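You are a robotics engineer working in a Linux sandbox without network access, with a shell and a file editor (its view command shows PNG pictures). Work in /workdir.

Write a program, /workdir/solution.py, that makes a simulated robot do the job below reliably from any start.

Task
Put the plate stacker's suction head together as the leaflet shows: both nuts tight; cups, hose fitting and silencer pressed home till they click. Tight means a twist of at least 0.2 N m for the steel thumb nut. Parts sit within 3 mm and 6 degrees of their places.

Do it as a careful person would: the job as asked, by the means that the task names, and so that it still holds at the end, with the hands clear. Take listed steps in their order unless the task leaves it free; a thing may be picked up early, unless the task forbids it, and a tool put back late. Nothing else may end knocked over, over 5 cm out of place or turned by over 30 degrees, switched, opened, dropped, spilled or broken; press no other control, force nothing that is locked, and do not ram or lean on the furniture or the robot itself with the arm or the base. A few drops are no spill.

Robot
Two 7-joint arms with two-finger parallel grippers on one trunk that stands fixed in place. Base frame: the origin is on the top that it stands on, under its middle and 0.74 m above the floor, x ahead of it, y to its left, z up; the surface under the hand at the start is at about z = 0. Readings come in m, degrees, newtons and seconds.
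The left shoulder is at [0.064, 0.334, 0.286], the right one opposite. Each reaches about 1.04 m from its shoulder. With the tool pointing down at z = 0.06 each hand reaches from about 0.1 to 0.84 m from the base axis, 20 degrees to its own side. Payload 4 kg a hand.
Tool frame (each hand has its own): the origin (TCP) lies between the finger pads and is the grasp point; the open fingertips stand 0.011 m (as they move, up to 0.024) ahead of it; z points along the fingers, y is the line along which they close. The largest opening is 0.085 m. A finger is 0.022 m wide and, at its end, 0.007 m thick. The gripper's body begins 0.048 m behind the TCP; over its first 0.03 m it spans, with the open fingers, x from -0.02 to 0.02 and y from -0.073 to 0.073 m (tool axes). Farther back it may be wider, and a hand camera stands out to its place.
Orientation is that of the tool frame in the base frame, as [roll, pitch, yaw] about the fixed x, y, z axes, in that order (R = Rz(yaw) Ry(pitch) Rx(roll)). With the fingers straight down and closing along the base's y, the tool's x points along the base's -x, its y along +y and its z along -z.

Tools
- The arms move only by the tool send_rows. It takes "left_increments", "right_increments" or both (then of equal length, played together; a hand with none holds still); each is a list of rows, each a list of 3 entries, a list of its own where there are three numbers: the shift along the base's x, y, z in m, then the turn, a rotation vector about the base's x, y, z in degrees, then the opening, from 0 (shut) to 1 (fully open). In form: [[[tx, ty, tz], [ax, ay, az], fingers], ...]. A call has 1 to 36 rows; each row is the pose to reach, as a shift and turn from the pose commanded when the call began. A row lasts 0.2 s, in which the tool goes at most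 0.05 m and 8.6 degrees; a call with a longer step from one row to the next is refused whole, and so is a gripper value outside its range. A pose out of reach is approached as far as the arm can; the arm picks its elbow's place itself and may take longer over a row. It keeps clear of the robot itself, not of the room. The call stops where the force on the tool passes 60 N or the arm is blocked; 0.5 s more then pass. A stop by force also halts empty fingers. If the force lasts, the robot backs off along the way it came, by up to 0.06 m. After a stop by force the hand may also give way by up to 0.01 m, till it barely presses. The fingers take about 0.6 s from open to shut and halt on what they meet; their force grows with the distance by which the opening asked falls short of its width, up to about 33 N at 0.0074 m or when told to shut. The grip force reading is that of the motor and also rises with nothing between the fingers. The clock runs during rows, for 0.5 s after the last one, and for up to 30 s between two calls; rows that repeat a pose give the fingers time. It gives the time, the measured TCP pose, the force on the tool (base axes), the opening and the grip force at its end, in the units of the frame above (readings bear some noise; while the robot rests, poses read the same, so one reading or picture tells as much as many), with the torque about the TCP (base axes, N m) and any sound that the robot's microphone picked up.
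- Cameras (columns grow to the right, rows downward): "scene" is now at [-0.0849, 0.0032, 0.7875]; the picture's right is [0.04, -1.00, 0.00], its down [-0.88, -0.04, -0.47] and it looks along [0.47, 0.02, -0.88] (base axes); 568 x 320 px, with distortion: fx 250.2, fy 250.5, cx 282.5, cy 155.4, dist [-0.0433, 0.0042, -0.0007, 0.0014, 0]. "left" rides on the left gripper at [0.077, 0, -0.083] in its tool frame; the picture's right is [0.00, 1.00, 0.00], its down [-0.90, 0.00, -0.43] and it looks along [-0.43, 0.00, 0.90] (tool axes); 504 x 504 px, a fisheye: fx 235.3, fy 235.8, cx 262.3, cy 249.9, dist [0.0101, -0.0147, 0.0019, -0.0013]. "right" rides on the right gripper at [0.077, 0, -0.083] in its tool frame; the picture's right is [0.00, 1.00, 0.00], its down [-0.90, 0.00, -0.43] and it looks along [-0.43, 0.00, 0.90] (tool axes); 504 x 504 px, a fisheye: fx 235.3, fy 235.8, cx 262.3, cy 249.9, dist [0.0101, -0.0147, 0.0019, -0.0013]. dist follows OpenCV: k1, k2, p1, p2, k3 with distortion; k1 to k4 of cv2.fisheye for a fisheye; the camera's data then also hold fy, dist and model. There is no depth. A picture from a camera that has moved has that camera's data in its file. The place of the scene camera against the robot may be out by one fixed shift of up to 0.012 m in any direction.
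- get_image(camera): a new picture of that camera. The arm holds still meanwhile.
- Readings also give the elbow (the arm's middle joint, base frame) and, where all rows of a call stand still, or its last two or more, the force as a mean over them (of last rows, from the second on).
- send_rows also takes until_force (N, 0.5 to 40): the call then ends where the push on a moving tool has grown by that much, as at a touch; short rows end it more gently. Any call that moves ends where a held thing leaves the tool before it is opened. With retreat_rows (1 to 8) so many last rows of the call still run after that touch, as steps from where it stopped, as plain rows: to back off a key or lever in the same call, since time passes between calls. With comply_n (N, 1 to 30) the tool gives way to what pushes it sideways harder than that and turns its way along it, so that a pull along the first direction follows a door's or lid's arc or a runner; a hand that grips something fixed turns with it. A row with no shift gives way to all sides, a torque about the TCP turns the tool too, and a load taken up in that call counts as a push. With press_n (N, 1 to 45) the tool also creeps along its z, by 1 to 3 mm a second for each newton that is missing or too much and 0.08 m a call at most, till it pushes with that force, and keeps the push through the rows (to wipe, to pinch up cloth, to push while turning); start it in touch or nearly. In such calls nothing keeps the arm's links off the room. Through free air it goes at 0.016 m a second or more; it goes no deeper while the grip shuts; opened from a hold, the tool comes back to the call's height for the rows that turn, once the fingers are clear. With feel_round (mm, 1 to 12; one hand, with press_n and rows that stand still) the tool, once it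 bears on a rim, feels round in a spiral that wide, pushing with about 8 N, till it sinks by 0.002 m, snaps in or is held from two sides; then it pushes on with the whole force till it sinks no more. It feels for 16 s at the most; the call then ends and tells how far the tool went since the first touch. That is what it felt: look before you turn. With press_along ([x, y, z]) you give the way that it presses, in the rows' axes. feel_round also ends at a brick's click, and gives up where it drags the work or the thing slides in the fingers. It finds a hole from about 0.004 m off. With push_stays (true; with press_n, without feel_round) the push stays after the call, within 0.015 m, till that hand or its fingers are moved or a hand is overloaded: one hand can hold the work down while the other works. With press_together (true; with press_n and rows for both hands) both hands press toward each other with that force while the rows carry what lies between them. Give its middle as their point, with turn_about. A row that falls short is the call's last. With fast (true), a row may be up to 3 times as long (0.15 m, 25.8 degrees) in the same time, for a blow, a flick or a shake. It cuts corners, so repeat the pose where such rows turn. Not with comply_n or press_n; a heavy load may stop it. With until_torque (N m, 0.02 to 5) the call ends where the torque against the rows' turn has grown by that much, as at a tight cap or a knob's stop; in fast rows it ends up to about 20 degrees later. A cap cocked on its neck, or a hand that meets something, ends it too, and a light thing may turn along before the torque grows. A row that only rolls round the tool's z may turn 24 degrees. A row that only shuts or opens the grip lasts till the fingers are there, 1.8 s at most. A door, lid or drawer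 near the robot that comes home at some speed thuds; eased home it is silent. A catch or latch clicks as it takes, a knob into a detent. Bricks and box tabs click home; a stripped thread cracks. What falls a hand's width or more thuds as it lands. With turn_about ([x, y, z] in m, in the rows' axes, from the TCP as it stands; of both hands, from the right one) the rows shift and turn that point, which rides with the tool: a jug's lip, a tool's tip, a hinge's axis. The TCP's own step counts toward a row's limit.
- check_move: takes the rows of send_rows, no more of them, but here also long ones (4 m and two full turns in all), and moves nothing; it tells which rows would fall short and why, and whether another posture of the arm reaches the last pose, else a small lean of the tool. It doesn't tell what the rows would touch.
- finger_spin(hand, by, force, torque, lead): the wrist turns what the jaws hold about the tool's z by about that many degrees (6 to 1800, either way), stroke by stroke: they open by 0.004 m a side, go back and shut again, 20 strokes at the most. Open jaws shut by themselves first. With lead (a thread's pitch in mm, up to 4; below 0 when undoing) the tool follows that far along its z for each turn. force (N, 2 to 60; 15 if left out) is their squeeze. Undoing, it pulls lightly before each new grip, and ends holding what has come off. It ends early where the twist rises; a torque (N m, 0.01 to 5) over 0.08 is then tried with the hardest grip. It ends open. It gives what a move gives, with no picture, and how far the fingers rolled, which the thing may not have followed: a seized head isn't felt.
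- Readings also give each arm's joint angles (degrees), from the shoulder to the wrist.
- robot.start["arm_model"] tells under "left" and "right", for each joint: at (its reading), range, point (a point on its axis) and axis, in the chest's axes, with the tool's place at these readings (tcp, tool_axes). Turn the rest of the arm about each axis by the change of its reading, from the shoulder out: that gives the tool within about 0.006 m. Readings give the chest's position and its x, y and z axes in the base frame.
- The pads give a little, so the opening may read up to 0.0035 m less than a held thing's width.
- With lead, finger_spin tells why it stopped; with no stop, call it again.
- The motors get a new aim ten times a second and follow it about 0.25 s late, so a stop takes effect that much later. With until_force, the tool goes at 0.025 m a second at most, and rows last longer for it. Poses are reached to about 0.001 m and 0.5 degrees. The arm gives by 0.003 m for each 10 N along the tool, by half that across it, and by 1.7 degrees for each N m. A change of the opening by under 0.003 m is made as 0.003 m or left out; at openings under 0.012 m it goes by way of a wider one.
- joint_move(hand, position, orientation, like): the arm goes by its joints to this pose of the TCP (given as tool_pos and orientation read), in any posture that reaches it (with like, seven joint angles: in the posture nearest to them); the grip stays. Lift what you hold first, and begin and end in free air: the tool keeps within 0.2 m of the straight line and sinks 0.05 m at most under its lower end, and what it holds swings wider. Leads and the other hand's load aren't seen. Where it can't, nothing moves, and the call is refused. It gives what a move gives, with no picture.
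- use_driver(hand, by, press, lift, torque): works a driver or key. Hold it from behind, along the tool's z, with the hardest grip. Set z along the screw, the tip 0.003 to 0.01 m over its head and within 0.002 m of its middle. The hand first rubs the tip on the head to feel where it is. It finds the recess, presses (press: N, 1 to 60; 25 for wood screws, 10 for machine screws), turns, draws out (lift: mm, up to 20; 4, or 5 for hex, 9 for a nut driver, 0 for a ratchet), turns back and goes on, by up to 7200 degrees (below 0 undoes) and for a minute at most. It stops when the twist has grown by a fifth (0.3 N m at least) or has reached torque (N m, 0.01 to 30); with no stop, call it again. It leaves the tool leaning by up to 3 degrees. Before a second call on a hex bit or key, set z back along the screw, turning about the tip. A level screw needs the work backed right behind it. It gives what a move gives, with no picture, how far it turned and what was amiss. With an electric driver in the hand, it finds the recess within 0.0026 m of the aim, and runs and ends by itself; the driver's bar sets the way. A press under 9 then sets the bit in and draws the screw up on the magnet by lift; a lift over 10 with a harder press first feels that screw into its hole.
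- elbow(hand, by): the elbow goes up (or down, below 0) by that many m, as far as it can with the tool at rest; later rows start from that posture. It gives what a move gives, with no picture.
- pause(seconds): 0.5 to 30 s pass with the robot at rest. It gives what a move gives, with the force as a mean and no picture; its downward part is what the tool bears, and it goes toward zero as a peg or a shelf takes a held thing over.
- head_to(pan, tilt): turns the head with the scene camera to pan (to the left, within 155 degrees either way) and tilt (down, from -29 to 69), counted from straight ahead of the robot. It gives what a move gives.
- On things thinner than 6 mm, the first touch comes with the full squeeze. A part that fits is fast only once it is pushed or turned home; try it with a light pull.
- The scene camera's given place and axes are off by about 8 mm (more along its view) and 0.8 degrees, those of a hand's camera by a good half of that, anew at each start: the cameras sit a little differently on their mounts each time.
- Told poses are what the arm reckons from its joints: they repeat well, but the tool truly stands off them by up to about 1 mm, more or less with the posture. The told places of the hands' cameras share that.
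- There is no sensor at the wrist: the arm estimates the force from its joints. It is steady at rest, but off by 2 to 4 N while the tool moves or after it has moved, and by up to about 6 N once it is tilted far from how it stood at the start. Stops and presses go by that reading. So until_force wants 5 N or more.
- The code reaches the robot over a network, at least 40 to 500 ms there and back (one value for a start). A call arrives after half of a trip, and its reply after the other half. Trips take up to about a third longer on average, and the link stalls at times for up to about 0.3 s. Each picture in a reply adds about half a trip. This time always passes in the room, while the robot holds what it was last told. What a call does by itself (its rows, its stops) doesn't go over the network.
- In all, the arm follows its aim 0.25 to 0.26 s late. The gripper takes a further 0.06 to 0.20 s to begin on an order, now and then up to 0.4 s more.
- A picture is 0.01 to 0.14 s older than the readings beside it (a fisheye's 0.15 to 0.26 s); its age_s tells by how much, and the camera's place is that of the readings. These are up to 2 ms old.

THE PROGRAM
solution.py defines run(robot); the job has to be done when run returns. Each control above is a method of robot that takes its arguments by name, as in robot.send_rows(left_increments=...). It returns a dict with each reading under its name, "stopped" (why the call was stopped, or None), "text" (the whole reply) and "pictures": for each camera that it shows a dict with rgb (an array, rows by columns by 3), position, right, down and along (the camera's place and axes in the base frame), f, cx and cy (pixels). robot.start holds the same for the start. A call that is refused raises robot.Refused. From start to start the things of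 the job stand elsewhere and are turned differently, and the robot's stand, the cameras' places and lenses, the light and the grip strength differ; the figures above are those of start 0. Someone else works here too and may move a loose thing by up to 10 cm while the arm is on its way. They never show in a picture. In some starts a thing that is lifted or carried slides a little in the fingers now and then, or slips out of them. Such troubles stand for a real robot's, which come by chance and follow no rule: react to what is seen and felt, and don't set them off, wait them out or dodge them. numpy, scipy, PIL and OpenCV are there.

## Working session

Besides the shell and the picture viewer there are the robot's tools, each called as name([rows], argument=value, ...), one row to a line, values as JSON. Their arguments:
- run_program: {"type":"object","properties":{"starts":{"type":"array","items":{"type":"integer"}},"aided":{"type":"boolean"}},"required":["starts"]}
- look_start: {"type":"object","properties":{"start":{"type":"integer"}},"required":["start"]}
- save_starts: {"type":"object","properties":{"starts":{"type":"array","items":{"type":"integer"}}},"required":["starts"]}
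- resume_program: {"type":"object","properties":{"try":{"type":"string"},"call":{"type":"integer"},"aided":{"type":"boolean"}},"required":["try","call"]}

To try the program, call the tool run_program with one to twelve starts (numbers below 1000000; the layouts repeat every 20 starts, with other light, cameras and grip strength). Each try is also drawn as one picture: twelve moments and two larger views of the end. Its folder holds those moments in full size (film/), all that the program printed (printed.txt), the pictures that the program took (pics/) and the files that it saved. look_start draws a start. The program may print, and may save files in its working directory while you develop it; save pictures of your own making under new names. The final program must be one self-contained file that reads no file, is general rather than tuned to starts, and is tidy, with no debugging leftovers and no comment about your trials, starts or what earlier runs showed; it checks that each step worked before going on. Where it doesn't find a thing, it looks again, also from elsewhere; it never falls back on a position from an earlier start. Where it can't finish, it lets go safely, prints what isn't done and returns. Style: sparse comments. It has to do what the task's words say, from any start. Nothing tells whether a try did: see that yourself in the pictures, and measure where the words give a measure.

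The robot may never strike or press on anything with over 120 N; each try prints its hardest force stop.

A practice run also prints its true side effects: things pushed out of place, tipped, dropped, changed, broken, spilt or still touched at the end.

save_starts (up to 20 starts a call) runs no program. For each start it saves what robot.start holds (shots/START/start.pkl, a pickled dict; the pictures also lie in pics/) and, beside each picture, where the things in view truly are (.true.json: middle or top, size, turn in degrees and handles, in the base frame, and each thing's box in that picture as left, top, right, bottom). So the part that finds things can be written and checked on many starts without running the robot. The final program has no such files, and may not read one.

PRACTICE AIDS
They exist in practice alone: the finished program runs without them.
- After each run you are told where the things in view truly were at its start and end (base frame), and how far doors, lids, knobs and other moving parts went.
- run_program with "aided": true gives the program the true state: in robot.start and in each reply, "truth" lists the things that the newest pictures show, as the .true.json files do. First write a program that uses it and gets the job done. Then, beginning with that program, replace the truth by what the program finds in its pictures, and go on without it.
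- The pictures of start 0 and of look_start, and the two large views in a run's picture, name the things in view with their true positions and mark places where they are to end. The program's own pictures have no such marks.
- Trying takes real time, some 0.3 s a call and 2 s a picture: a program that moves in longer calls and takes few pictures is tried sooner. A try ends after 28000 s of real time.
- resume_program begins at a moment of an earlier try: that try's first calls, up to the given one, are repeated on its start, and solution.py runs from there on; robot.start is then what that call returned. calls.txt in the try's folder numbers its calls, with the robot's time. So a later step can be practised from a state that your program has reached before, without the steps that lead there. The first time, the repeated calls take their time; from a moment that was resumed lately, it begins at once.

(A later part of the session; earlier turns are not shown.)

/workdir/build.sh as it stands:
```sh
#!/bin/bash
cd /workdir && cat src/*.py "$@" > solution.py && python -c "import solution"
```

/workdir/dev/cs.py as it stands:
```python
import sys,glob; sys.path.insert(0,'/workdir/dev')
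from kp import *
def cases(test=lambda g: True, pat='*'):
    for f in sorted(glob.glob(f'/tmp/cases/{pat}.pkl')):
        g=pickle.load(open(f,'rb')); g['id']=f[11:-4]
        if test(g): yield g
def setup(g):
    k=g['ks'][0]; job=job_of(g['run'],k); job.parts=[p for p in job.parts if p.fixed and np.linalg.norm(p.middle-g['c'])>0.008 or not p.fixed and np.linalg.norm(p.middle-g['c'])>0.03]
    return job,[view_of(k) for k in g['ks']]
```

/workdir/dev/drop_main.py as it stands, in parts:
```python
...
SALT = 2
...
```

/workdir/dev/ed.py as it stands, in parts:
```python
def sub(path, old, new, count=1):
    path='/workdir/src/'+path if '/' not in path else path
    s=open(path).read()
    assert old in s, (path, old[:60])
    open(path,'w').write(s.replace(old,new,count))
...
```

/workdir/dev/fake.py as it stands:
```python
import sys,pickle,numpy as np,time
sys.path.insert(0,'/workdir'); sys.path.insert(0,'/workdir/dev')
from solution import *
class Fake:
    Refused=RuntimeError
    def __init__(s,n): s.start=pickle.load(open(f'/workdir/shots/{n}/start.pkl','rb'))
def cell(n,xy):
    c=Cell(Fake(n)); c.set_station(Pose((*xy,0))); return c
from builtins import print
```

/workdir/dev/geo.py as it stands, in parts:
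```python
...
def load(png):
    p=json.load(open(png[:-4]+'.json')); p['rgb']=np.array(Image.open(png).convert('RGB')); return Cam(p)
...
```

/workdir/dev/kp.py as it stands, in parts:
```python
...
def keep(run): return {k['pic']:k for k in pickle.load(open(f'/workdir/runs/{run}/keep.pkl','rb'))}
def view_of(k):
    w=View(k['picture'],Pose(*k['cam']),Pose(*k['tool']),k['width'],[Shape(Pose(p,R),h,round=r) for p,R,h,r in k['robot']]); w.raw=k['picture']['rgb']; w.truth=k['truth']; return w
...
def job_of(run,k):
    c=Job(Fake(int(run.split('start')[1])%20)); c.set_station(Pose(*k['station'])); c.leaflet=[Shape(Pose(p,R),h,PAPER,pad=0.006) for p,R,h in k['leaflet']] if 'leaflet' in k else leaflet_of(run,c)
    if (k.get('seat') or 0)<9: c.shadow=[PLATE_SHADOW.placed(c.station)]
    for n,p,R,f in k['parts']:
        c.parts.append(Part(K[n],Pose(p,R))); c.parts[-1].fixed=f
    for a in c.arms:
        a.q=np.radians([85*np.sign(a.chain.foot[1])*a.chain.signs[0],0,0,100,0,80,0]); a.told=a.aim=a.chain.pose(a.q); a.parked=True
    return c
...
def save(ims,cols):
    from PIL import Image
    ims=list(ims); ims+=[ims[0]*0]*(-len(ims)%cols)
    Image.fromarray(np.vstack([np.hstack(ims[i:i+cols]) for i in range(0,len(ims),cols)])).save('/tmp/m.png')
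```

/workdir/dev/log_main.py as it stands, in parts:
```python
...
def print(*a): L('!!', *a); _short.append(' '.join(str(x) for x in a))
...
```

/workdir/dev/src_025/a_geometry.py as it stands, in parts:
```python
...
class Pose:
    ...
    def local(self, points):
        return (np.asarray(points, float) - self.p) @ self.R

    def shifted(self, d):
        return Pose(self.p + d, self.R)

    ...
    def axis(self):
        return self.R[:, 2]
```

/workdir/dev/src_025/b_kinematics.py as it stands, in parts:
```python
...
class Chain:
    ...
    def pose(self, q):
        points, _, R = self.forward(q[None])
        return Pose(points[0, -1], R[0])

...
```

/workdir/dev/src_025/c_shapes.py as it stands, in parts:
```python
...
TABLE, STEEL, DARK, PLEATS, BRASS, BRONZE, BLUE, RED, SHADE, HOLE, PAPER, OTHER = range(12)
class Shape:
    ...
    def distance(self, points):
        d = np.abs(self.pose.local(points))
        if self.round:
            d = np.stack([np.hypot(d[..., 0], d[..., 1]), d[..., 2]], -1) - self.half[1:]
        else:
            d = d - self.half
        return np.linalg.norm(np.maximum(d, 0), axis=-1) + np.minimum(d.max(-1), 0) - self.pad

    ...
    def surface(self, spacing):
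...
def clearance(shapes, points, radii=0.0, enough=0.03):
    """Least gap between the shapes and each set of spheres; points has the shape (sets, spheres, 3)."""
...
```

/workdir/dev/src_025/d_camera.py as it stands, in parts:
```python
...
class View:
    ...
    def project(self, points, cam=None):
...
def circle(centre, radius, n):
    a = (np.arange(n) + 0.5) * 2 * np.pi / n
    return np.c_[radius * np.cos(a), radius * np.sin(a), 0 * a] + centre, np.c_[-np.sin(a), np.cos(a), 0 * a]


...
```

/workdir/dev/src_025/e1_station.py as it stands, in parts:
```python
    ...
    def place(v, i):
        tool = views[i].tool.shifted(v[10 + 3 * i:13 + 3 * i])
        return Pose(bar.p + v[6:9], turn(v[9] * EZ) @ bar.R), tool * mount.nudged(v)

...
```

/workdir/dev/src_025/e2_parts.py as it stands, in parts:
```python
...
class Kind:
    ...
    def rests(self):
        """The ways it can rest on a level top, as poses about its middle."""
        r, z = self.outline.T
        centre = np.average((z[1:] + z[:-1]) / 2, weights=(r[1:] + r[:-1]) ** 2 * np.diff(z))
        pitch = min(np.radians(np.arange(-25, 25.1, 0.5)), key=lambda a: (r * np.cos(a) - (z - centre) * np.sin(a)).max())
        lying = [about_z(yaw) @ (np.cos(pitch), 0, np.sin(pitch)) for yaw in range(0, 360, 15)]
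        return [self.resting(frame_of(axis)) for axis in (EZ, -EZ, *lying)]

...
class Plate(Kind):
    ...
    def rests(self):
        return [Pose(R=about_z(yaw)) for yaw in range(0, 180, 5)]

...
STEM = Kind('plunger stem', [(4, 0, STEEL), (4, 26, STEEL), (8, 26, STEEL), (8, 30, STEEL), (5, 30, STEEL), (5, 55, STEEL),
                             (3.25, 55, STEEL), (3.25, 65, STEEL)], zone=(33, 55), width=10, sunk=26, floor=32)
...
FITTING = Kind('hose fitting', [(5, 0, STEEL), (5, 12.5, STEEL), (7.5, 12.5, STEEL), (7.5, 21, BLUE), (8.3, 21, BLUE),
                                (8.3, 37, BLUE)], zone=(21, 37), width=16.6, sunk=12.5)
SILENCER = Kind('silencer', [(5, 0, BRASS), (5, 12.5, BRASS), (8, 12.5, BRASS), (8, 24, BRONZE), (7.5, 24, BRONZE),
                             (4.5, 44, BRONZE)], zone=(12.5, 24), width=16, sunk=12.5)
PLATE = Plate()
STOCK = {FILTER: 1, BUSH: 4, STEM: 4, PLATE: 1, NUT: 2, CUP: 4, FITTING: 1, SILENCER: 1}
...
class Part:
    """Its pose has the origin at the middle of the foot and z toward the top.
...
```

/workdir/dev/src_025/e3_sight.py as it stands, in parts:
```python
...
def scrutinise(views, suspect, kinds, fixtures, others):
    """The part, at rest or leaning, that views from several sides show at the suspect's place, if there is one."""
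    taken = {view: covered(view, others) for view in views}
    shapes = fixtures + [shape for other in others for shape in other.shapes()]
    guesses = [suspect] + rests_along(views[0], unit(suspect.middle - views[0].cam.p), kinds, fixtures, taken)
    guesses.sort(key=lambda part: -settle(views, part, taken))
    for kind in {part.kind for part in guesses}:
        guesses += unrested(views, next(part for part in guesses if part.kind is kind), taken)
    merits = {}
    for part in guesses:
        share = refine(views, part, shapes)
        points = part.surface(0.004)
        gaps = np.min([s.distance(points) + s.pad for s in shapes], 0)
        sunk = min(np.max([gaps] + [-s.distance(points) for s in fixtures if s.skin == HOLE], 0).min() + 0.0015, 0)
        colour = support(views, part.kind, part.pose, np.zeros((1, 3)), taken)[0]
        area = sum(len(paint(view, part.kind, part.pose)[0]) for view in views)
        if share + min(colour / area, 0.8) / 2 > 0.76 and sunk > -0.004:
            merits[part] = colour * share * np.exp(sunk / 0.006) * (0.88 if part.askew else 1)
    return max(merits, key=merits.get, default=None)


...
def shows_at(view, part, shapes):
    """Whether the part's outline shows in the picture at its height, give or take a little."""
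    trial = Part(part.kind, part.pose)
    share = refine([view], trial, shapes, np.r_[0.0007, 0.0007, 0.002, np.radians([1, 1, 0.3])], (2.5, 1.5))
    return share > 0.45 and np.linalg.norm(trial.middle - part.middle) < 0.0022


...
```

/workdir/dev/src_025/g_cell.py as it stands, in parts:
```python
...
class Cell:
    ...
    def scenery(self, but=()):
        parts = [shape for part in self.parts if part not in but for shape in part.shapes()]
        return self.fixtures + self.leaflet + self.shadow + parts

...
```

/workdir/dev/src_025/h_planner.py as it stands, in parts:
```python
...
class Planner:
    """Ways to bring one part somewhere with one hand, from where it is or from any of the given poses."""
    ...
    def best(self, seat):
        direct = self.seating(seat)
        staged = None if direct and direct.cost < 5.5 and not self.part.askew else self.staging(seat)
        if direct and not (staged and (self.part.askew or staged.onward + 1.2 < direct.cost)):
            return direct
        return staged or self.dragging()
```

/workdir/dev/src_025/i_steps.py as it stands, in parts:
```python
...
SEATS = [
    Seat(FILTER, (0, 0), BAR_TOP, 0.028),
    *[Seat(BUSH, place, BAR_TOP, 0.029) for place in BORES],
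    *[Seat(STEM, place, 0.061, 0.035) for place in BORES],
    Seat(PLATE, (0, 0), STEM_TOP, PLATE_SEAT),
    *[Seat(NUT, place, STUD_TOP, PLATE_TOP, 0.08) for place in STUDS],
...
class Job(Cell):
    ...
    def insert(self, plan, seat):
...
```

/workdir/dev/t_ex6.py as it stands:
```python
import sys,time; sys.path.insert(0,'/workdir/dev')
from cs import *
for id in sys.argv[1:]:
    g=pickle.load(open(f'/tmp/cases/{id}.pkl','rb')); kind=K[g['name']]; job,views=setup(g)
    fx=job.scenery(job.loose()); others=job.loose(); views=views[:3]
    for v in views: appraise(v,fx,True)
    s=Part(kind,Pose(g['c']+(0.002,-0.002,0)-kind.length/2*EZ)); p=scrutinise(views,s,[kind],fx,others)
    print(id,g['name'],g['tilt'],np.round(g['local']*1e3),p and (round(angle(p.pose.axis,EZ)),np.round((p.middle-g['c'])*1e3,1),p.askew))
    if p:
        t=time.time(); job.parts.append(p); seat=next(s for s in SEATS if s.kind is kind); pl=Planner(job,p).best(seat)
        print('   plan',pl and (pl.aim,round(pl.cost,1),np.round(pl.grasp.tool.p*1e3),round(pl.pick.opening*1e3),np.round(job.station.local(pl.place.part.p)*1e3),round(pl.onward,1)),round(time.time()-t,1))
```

View /tmp/m.png

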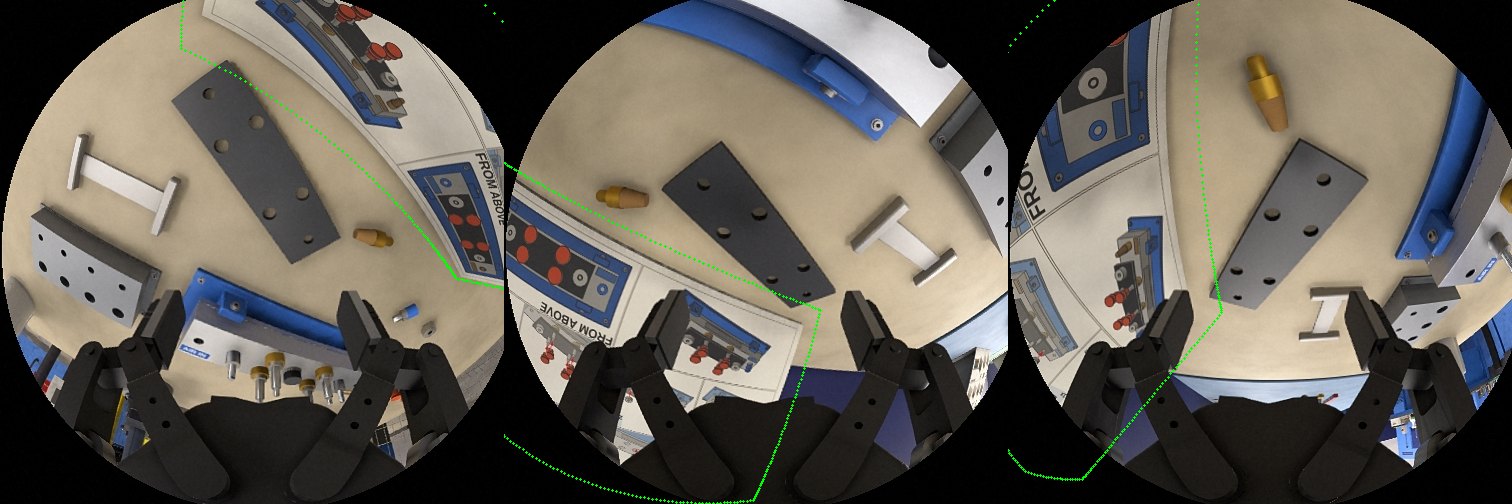

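```bash
cd /workdir && cat > dev/t_leaf2.py <<'E'
import sys,glob,os; sys.path.insert(0,'/workdir/dev')
from kp import *
os.makedirs('/tmp/leaf',exist_ok=True)
rows=[]
for f in sorted(glob.glob('/workdir/runs/02[2-9]_start*/keep.pkl')):
    run=f.split('/')[-2]; o=f'/tmp/leaf/{run}.pkl'
    if not os.path.exists(o):
        ks=keep(run); k=next(k for k in ks.values() if k.get('seat') is not None)
        pickle.dump((k,[x for x in ks.values() if x.get('seat') is None]),open(o,'wb')); del ks
    k,_=pickle.load(open(o,'rb'))
    if 'leaflet' not in k: continue
    p,R,h=k['leaflet'][0]; st=Pose(*k['station']); e=[st.local(Pose(p,R)((-h[0],s*h[1],-h[2])))*1e3 for s in (-1,1)]
    rows.append((int(run.split('start')[1])%20,run,np.round(e[0][:2]),np.round(e[1][:2])))
for r in sorted(rows,key=lambda r:r[:2]): print(*r)
E
python dev/t_leaf2.py
```

```text
0 022_start100 [ 202. -161.] [234. 257.]
0 023_start200 [ 203. -162.] [233. 257.]
0 024_start300 [ 201. -165.] [231. 253.]
0 025_start400 [ 202. -163.] [235. 255.]
1 022_start101 [ 147. -106.] [169. 314.]
1 024_start301 [142. -95.] [164. 324.]
1 025_start401 [149. -95.] [156. 325.]
2 023_start202 [ 222. -222.] [230. 198.]
2 024_start302 [ 222. -224.] [230. 196.]
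3 022_start103 [ 232. -223.] [203. 196.]
3 024_start303 [ 234. -223.] [202. 195.]
4 022_start104 [ 216. -208.] [220. 212.]
4 025_start404 [ 218. -208.] [222. 212.]
5 022_start105 [ 224. -226.] [232. 194.]
5 024_start305 [ 230. -228.] [230. 192.]
6 023_start206 [ 225. -144.] [239. 276.]
6 024_start306 [ 223. -144.] [238. 276.]
6 025_start406 [ 223. -144.] [237. 276.]
7 022_start107 [ 219. -188.] [205. 232.]
7 023_start207 [ 221. -194.] [203. 226.]
7 024_start307 [ 219. -188.] [204. 232.]
7 025_start407 [ 219. -192.] [205. 228.]
8 023_start208 [ 213. -254.] [198. 166.]
8 025_start408 [ 215. -254.] [197. 166.]
9 022_start109 [ 228. -232.] [232. 188.]
9 025_start409 [ 230. -232.] [234. 188.]
10 023_start210 [ 239. -222.] [225. 198.]
10 024_start310 [ 238. -214.] [230. 206.]
11 022_start111 [ 230. -190.] [222. 230.]
11 025_start411 [ 226. -184.] [226. 236.]
12 022_start112 [ 223. -266.] [216. 154.]
12 023_start212 [ 227. -266.] [216. 154.]
13 023_start213 [ 166. -267.] [202. 151.]
13 024_start313 [ 167. -269.] [200. 150.]
13 025_start413 [ 168. -266.] [201. 153.]
14 023_start214 [ 179. -180.] [201. 240.]
15 022_start115 [ 214. -244.] [222. 176.]
15 025_start415 [ 216. -242.] [223. 178.]
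16 022_start116 [ 242. -152.] [234. 268.]
17 023_start217 [ 234. -232.] [226. 188.]
17 024_start317 [ 235. -232.] [221. 188.]
18 023_start218 [ 234. -252.] [230. 168.]
18 024_start318 [ 232. -252.] [228. 168.]
18 025_start418 [ 234. -254.] [226. 166.]
19 022_start119 [ 217. -290.] [195. 130.]
19 023_start219 [ 215. -292.] [193. 128.]
19 024_start319 [ 217. -292.] [195. 128.]
19 025_start419 [ 215. -292.] [193. 128.]
```

```bash
cd /workdir && grep -n 'pic \|DROP' runs/025_start400/log.txt | tail -26 | cut -c1-70 | tr '\n' ';'; cat > /tmp/t.py <<'E'
import sys,time; sys.path.insert(0,'/workdir/dev')
from cs import *
run=sys.argv[1]; ks=keep(run); ims=[]
for n in map(int,sys.argv[2:]):
    k=ks[n]; job=job_of(run,k); v=view_of(k)
    im=np.ascontiguousarray(v.raw); s=job.leaflet[0]; P=s.surface(0.005); P=P[np.abs(s.pose.local(P)[:,0]+s.half[0])<1e-4]; P=P[(np.abs(np.abs(s.pose.local(P)[:,1:])-s.half[1:])<1e-4).any(1)]
    for u in v.project(P): cv2.circle(im,tuple(int(a) for a in u+.5),1,(0,255,0),-1)
    cv2.putText(im,str(n),(5,25),0,0.8,(255,255,0),2); ims.append(im)
save(ims,4)
E
python /tmp/t.py 025_start400 61 63 66 68 70 72 73 74
```

```text
289:  c315 pic 62 right;297:## DROP keeper plate 0.58 [62.4, 106.7, 136.5];303:  c328 pic 63 right;305:  c330 pic 64 right;306:  c332 pic 65 right;307:  c334 pic 66 right;311:  c340 pic 67 left;314:  c342 pic 68 left;322:## DROP keeper plate 0.75 [245.1, 339.0, 97.9];328:  c355 pic 69 left;330:  c357 pic 70 left;331:  c359 pic 71 left;332:  c361 pic 72 left;336:  c364 pic 73 left;344:## DROP keeper plate 0.47 [158.3, 179.5, 276.2];350:  c377 pic 74 left;352:  c379 pic 75 left;353:  c381 pic 76 left;354:  c383 pic 77 left;356:  c385 pic 78 left;358:  c387 pic 79 left;360:  c389 pic 80 left;362:  c391 pic 81 left;364:  c393 pic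 82 left;366:  c395 pic 83 left;368:  c397 pic 84 left;
```

View /tmp/m.png

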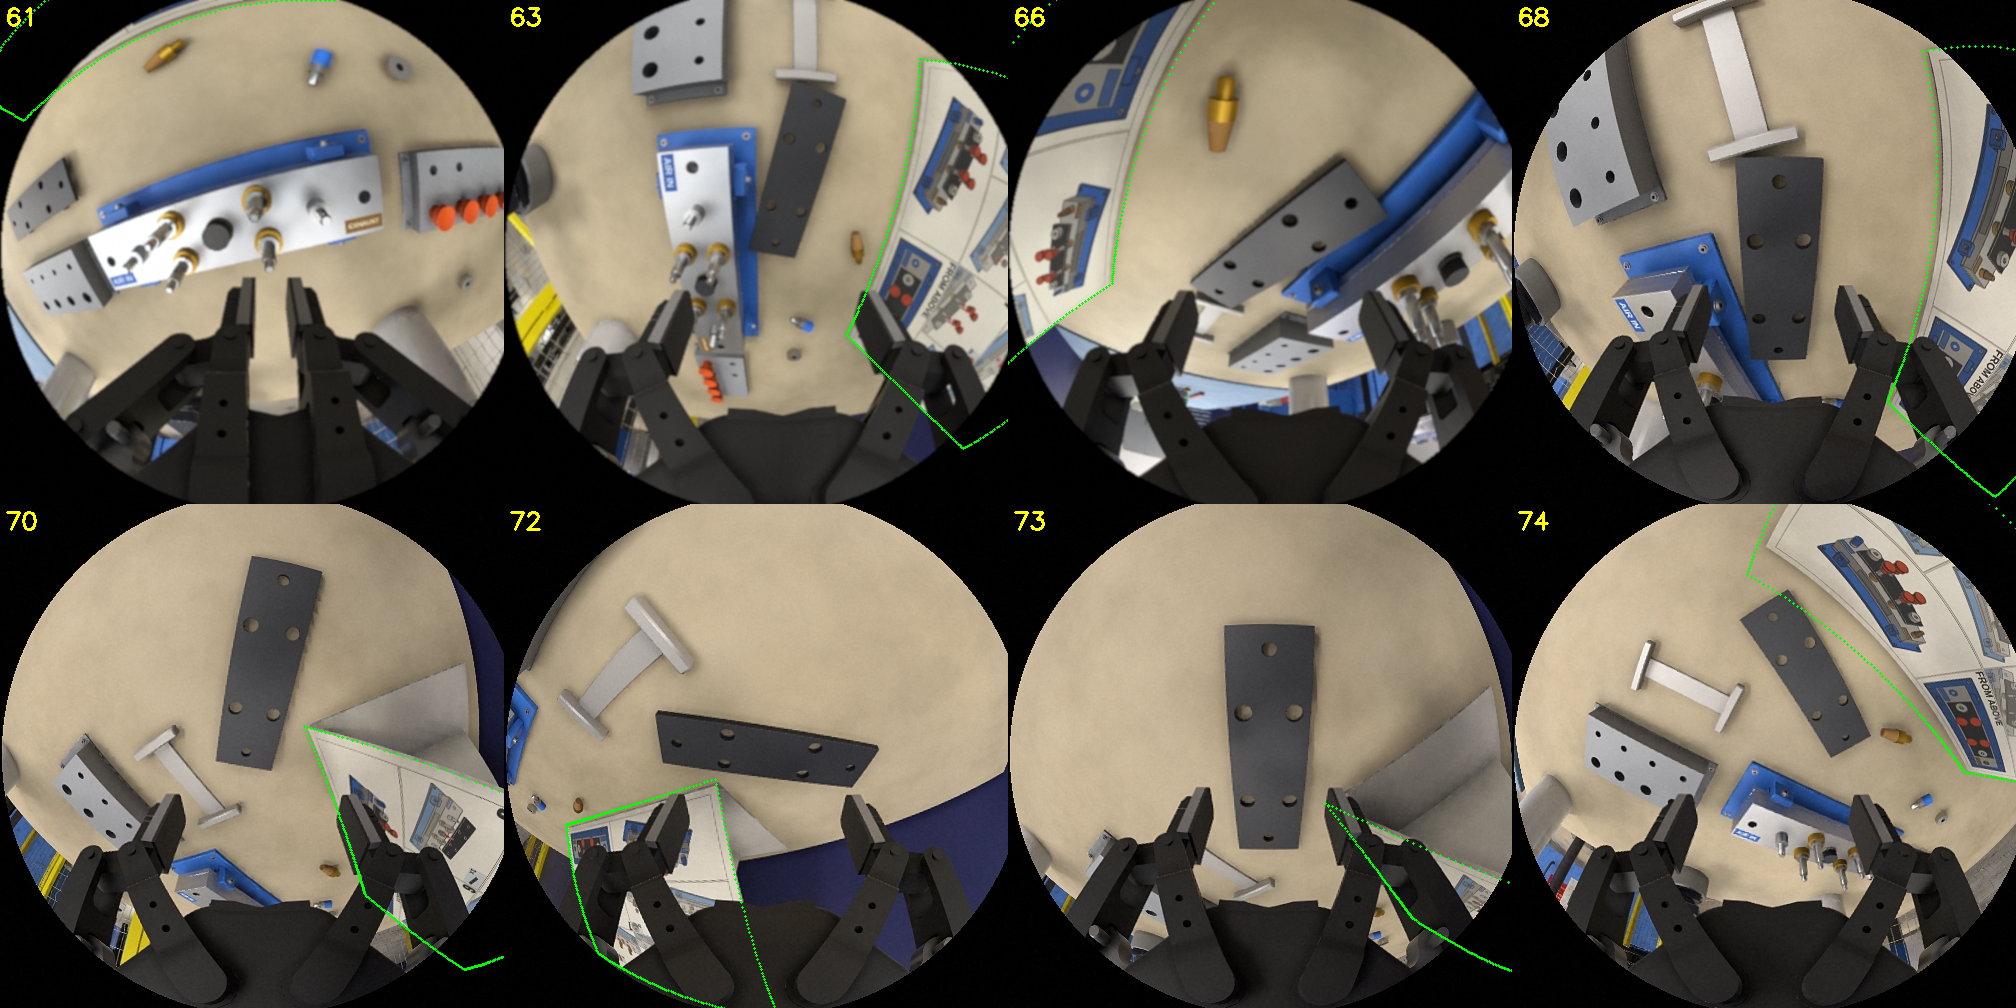

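```bash
cd /workdir && python - <<'E'
import sys; sys.path.insert(0,'dev')
from ed import *
sub('e3_sight.py',"""        gaps = np.min([s.distance(points) + s.pad for s in shapes], 0)
        sunk = min(np.max([gaps] + [-s.distance(points) for s in fixtures if s.skin == HOLE], 0).min() + 0.0015, 0)
""","""        gaps = np.min([s.distance(points) + s.pad for s in shapes if s.skin != PAPER], 0)
        sunk = min(np.max([gaps] + [-s.distance(points) for s in fixtures if s.skin == HOLE], 0).min() + 0.0015, 0)
""")
sub('e3_sight.py',"np.linalg.norm(trial.middle - part.middle) < 0.0022","np.linalg.norm(trial.middle - part.middle) < max(0.0022, 0.05 * part.kind.size)")
E
./build.sh; python dev/t_ex6.py 025_008; for s in 401 404 407 409 411 413 415 419; do echo "#### $s"; python dev/brief.py 025_start$s '== keeper' 400 | grep  'DROP\|^plan\|!!\|shows\|left\b' | grep -v "^c[0-9]" | cut -c1-75 | tr '\n' ';'; echo; done
```

```text
025_008 keeper plate 0 [172. 141.   3.] (0, array([ 0.2, -0.2,  0. ]), False)
   plan ('seat', np.float64(0.7), array([ 0.,  0., 21.]), 70, array([ 0.,  0., 67.]), 20.0) 0.1
#### 401
plan left seat tilt 0 short 0 low 1 open 70 cost 0.3;## DROP keeper plate 0.64 [94.3 184.3 139.7];!! keeper plate: it slipped out of the fingers;plan left stage tilt 0 short 0 low 1 open 70 cost 0.5 onward 0.5 to [-175.7;## DROP keeper plate 0.73 [-173.7 95.7 166.1];!! keeper plate: it slipped out of the fingers;plan left seat tilt 0 short 0 low 1 open 70 cost 0.6;## DROP keeper plate 0.62 [-137 65.4 179];!! keeper plate: it slipped out of the fingers;left 0.5;shows True 0.84 [-0.3 -0.5 -1.4] T [0.1 -0.2 0] tilt 0;!! The suction head is assembled.;
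#### 404
plan left seat tilt 0 short 0 low 1 open 70 cost 0.2;## DROP keeper plate 0.69 [89.8 153.4 139.9];!! keeper plate: it slipped out of the fingers;plan right stage tilt 0 short 0 low 1 open 70 cost 0.7 onward 0.5 to [-175 ;## DROP keeper plate 0.49 [-68.1 152.6 214.1];!! keeper plate: it slipped out of the fingers;plan right seat tilt 0 short 0 low 1 open 70 cost 0.1;## DROP keeper plate 0.61 [-112 48 190.2];!! keeper plate: it slipped out of the fingers;!! keeper plate: it slipped out of the fingers;left -0.2;shows True 0.88 [-0.4 -0.3 -0.4] T [-0.5 -0.4 -0] tilt 180;!! The suction head is assembled.;
#### 407
plan left seat tilt 0 short 0 low 1 open 70 cost 0.8;## DROP keeper plate 0.75 [75.1 118.4 144.6];!! keeper plate: it slipped out of the fingers;## DROP keeper plate 0.8 [-0.2 -0.6 170.1];!! keeper plate: it slipped out of the fingers;shows True 0.81 [0.2 -0.3 -1.7] T [0 -1.5 0] tilt 180;!! The suction head is assembled.;
#### 409
plan right seat tilt 0 short 0 low 1 open 70 cost 0.3;## DROP keeper plate 0.97 [4.7 5.7 151.3];!! keeper plate: it slipped out of the fingers;shows False 0.35 [0.9 -0.3 -0.3] T [5.1 6.1 33] tilt 0;shows False 0 [0 0 0] T [0.1 0.1 0] tilt 0;plan right stage tilt 0 short 0 low 1 open 70 cost 0.4 onward 0.5 to [299.9;## DROP keeper plate 0.98 [302.2 351.5 83.5];!! keeper plate: it slipped out of the fingers;plan right seat tilt 0 short 0 low 1 open 70 cost 0.5;## DROP keeper plate 0.63 [250.7 230 188.6];!! keeper plate: it slipped out of the fingers;plan right stage tilt 0 short 0 low 1 open 70 cost 1.1 onward 0.4 to [299.9;plan right seat tilt 0 short 0 low 1 open 70 cost 0.9;left 0.6;shows True 0.92 [-0.3 -1 -1.2] T [0.1 -0.9 0] tilt 0;!! The suction head is assembled.;
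#### 411
plan right seat tilt 0 short 0 low 1 open 70 cost 0.3;## DROP keeper plate 0.6 [0.6 0.1 191.1];!! keeper plate: it slipped out of the fingers;shows True 0.83 [-0.4 0.5 -1.3] T [-0.8 0.1 0] tilt 0;!! The suction head is assembled.;
#### 413
plan left seat tilt 0 short 0 low 1 open 70 cost 0.2;## DROP keeper plate 0.92 [32.1 39.1 148];!! keeper plate: it slipped out of the fingers;shows False 0.58 [-0.2 0.1 6.1] T [108 24.6 -67] tilt 180;shows True 0.93 [-0.2 0.3 -0.1] T [-1 -0.4 0] tilt 0;## DROP keeper plate 0.9 [21.4 1.9 158.8];!! keeper plate: it slipped out of the fingers;shows False 0.68 [-0.1 -0.3 6.9] T [100 -14.4 -63] tilt 5;shows True 0.88 [-0.2 -0.8 0.3] T [-1 -0.4 0] tilt 0;plan left stage tilt 0 short 0 low 1 open 70 cost 0.5 onward 0.2 to [301 32;## DROP keeper plate 0.66 [276.5 367.4 294.8];!! keeper plate: it slipped out of the fingers;plan left seat tilt 0 short 0 low 1 open 70 cost 0.2;left 0.2;shows True 0.84 [0.1 0.2 -1.4] T [0 -0.4 0] tilt 0;!! The suction head is assembled.;
#### 415
plan right seat tilt 0 short 0 low 1 open 70 cost 0.3;!! keeper plate: it slipped out of the fingers;## DROP keeper plate 0.49 [98.3 259.8 132.2];!! keeper plate: it slipped out of the fingers;## DROP keeper plate 0.54 [91.5 240.2 137.3];!! keeper plate: it slipped out of the fingers;## DROP keeper plate 0.81 [47 93.9 153];!! keeper plate: it slipped out of the fingers;plan left stage tilt 0 short 0 low 3 open 70 cost 3.1 onward 0.8 to [297.6 ;plan left seat tilt 0 short 0 low 1 open 70 cost 0.4;left 0.3;shows True 0.89 [-0.2 0 -0.6] T [0.2 -0.4 0] tilt 0;!! The suction head is assembled.;
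#### 419
plan left seat tilt 0 short 0 low 1 open 70 cost 0.2;## DROP keeper plate 0.71 [83.9 145.3 141.7];!! keeper plate: it slipped out of the fingers;plan left stage tilt 0 short 0 low 1 open 70 cost 1 onward 0.2 to [299 301 ;## DROP keeper plate 0.95 [314 290.6 71.7];!! keeper plate: it slipped out of the fingers;plan left seat tilt 0 short 0 low 1 open 70 cost 0.2;!! keeper plate: it slipped out of the fingers;!! keeper plate: it slipped out of the fingers;## DROP keeper plate 0.49 [236 207 291.3];!! keeper plate: it slipped out of the fingers;plan left stage tilt 0 short 0 low 1 open 64 cost 1.1 onward 0.2 to [299 30;plan left seat tilt 0 short 0 low 1 open 70 cost 2.3;left -0.1;shows True 0.88 [-0.3 0.9 -1.5] T [-0 0.7 0] tilt 0;!! The suction head is assembled.;
```

```bash
cd /workdir && grep -l 'drag' runs/02[0-3]*/log.txt; grep -B3 ' drag ' runs/02[2-3]*/log.txt | grep 'examined\|measured\|drag' | cut -c1-170 | head -30; ls /tmp/cases | cut -c1-3 | sort | uniq -c
```

```text
runs/020_start11/log.txt
runs/020_start12/log.txt
runs/020_start18/log.txt
runs/020_start7/log.txt
runs/021_start1/log.txt
runs/021_start18/log.txt
runs/021_start2/log.txt
runs/022_start100/log.txt
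runs/022_start103/log.txt
runs/022_start109/log.txt
runs/022_start115/log.txt
runs/022_start100/log.txt-   examined keeper plate [249.7, 424.9, 2.8] -> ('keeper plate', [249.7, 424.9, 2.8], 'tilt', 0, '') truth-belief [-0.4, -0.3, 0.2] tilt 0
runs/022_start100/log.txt:   plan left drag tilt 0 short 0.0 low 0.0 open 0 cost 0.2 onward 20.0 to [269.7, 424.9, -0.2] [0. 0. 1.]
runs/022_start103/log.txt-   examined guide bush [57.8, 189.7, 9.9] -> ('guide bush', [57.8, 189.7, 9.9], 'tilt', 83, '') truth-belief [0.8, -1.2, -0.9] tilt 83
runs/022_start103/log.txt:   plan right drag tilt 0 short 0.0 low 0.0 open 0 cost 0.7 onward 20.0 to [101.7, 122.3, 7.8] [-0.7  0.7  0.1]
runs/022_start103/log.txt-   measured guide bush [57.1, 189.6, 9.8] tilt 83 share 0.8  truth-belief [1.5, -1.1, -0.8] tilt 83
runs/022_start103/log.txt:   plan right drag tilt 0 short 0.0 low 0.0 open 0 cost 0.6 onward 20.0 to [100.9, 122.2, 7.8] [-0.7  0.7  0.1]
runs/022_start109/log.txt-   examined silencer [217.5, -174.4, 8.7] -> ('silencer', [217.4, -174.4, 8.7], 'tilt', 90, '') 
runs/022_start109/log.txt:   plan right drag tilt 0 short 0.0 low 0.0 open 0 cost 0.6 onward 20.0 to [148.7, -196.1, 8.8] [ 0.2  1.  -0. ]
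runs/022_start109/log.txt-   measured silencer [218.0, -174.1, 9.0] tilt 90 share 0.73  
runs/022_start109/log.txt:   plan right drag tilt 0 short 0.0 low 0.0 open 0 cost 0.5 onward 20.0 to [149.3, -195.8, 9.2] [ 0.2  1.  -0. ]
runs/022_start115/log.txt-   measured silencer [2.2, -177.4, 9.1] tilt 98 share 0.69 askew 
runs/022_start115/log.txt:   plan left drag tilt 0 short 0.0 low 0.0 open 0 cost 0.5 onward 20.0 to [88.9, -179.5, 12.2] [-1.   0.1 -0.1]
     42 020
    120 021
    186 022
     70 024
     42 025
     24 lea
```

```bash
cd /workdir && cat > dev/t_drag.py <<'E'
import sys,time; sys.path.insert(0,'/workdir/dev')
from cs import *
rng=np.random.default_rng(int(sys.argv[1])); G=[g for g in cases(lambda g: True,'025_00[0-9]')][:1]+[g for g in cases(lambda g: True,'025_019')]+[g for g in cases(lambda g: True,'025_025')]
out=collections.Counter()
for it in range(int(sys.argv[2])):
    g=G[it%3]; job,_=setup(g); kind=rng.choice(list(STOCK)); rests=kind.rests()
    job.parts=[p for p in job.parts if p.kind is not PLATE]; job.shadow=[]
    shapes=[s for s in job.scenery() if s.skin!=TABLE]
    while True:
        rest=rests[rng.integers(len(rests)) if rng.random()<.7 or kind is PLATE else rng.integers(2)]
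        if kind in (STEM,FITTING,SILENCER) and abs(rest.axis[2])>.9: continue
        part=Part(kind,rest.shifted(job.station((rng.uniform(-.15,.25),rng.uniform(-.42,.42),0))),True); gap=clearance(shapes,part.surface(0.004)[None])[0]
        if -0.0001<gap<0.004: break
    job.parts.append(part); seat=next(s for s in SEATS if s.kind is kind); job.parts=[p for p in job.parts if not(p.fixed and SEATS.index(seat)<=9 and p.kind in list(STOCK)[list(STOCK).index(kind):])]
    t=time.time(); pl=Planner(job,part).best(seat); t=time.time()-t; txt=''
    if pl and pl.aim=='drag':
        part.pose=pl.place.part; p2=Planner(job,part).best(seat); txt=f'{np.round((pl.place.tool.p-pl.pick.tool.p)*1e3)} then {p2 and p2.aim}'
    out[(pl and pl.aim, txt.split('then')[-1])]+=1
    if not pl or pl.aim=='drag': print(kind.name,np.round(job.station.local(pl.pick.part.p if pl else part.middle)*1e3),np.round(part.pose.axis,1),pl and pl.aim,txt,round(t),'s',flush=True)
print(out)
E
timeout 560 python dev/t_drag.py 1 50 > /tmp/d1.txt 2>&1 & timeout 560 python dev/t_drag.py 2 50 > /tmp/d2.txt 2>&1; wait; cat /tmp/d1.txt /tmp/d2.txt
```

```text
plunger stem [-64. -95.   8.] [-0.  -1.  -0.1] None  30 s
suction cup [-14. 166.  28.] [0.8 0.5 0.3] drag [100.   0.   0.] then stage 7 s
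Counter({('stage', ''): 38, ('seat', ''): 10, (None, ''): 1, ('drag', ' stage'): 1})
suction cup [195. -54.  28.] [-0.  -1.   0.3] drag [-65.   0.   0.] then stage 7 s
hose fitting [ -12. -170.   18.] [-0.7 -0.7  0. ] drag [-65.   0.   0.] then stage 8 s
thumb nut [-66. -32.   7.] [-0. -0. -1.] None  10 s
suction cup [ 202. -143.   28.] [-0.  -1.   0.3] drag [-56.  32.   0.] then stage 3 s
keeper plate [-143. -233.    3.] [0. 0. 1.] None  3 s
Counter({('stage', ''): 31, ('seat', ''): 14, ('drag', ' stage'): 3, (None, ''): 2})
```

```bash
cd /workdir && cat dev/drop_main.py
```

```text
CAP = 4500
TRIES = 7
_S['tail'] = 2
SALT = 2
_P = {FILTER: .9, BUSH: .22, STEM: .4, PLATE: .45, NUT: .6, CUP: .25, FITTING: .6, SILENCER: .6}
_P_OFF = 0.15
_grip = Job.grip
def _grip2(job, plan, kind):
    _grip(job, plan, kind)
    rng, arm = _S['rng'], plan.arm
    if _S.pop('drop', False):
        u = rng.uniform(-0.5, 1.05)
        if u > 0:
            if not job.other(arm).parked: job.park(job.other(arm))
            way = [arm.q] + job.waypoints(arm, plan.place.q)
            s = min(u, 1) * (len(way) - 1); i = min(int(s), len(way) - 2)
            try: job.follow(arm, way[i] + (s - i) * (way[i + 1] - way[i]))
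            except Trouble:
                if not arm.held: raise
        L('## DROP', kind.name, round(u, 2), mm(arm.pose.p - job.station.p))
        arm.held = None
        arm.set_width(arm.width + 0.012 + 2 * kind.give); arm.set_width(0)
        raise Trouble('it slipped out of the fingers')
Job.grip = _grip2
_lower = Job.lower
def _lower2(job, arm, tool, depth):
    rng = _S['rng']
    if rng.random() < _P_OFF:
        y = unit(tool.R[:, 1] * (1, 1, 0)); a, b = rng.uniform(-3.5, 3.5), rng.uniform(-1, 1)
        L('## OFF', round(a, 1), round(b, 1)); tool = tool.shifted(MM * (a * np.cross(y, EZ) + b * y))
    return _lower(job, arm, tool, depth)
Job.lower = _lower2
_fit3 = Job.fit
def _fit4(job, seat):
    if 'rng' not in _S: _S['rng'] = np.random.default_rng([SALT, int(abs(job.station.p.sum()) * 1e7)])
    _S['drop'] = _S['rng'].random() < _P[seat.kind]
    _S['looks'] = 0
    try: _fit3(job, seat)
    except (Trouble, _GiveUp) as t:
        L('## FAILED', seat.kind.name); _S.setdefault('lost', []).append(seat.kind.name)
        if seat.kind in (BUSH, PLATE): raise Trouble('DEV lost')
        job.recover()
Job.fit = _fit4
_scan = Job.scan
def _scan2(job, *a, **k):
    if job.failed:
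        _S['looks'] += 1
        if _S['looks'] > 16: raise _GiveUp()
    return _scan(job, *a, **k)
Job.scan = _scan2
class _GiveUp(BaseException): pass
_run3 = run
def run(robot):
    _run3(robot); _b.print('lost', _S.get('lost'))
```

```bash
cd /workdir && sed -i 's/^SALT = 2/SALT = 5/; s/^TRIES = 7/TRIES = 9/; s/rng.uniform(-0.5, 1.05)/rng.uniform(-0.3, 1.0)/' dev/drop_main.py && cp -r src dev/src_026 && ./build.sh dev/log_main.py dev/drop_main.py && python -c "import solution"
```

```text
(no output)
```

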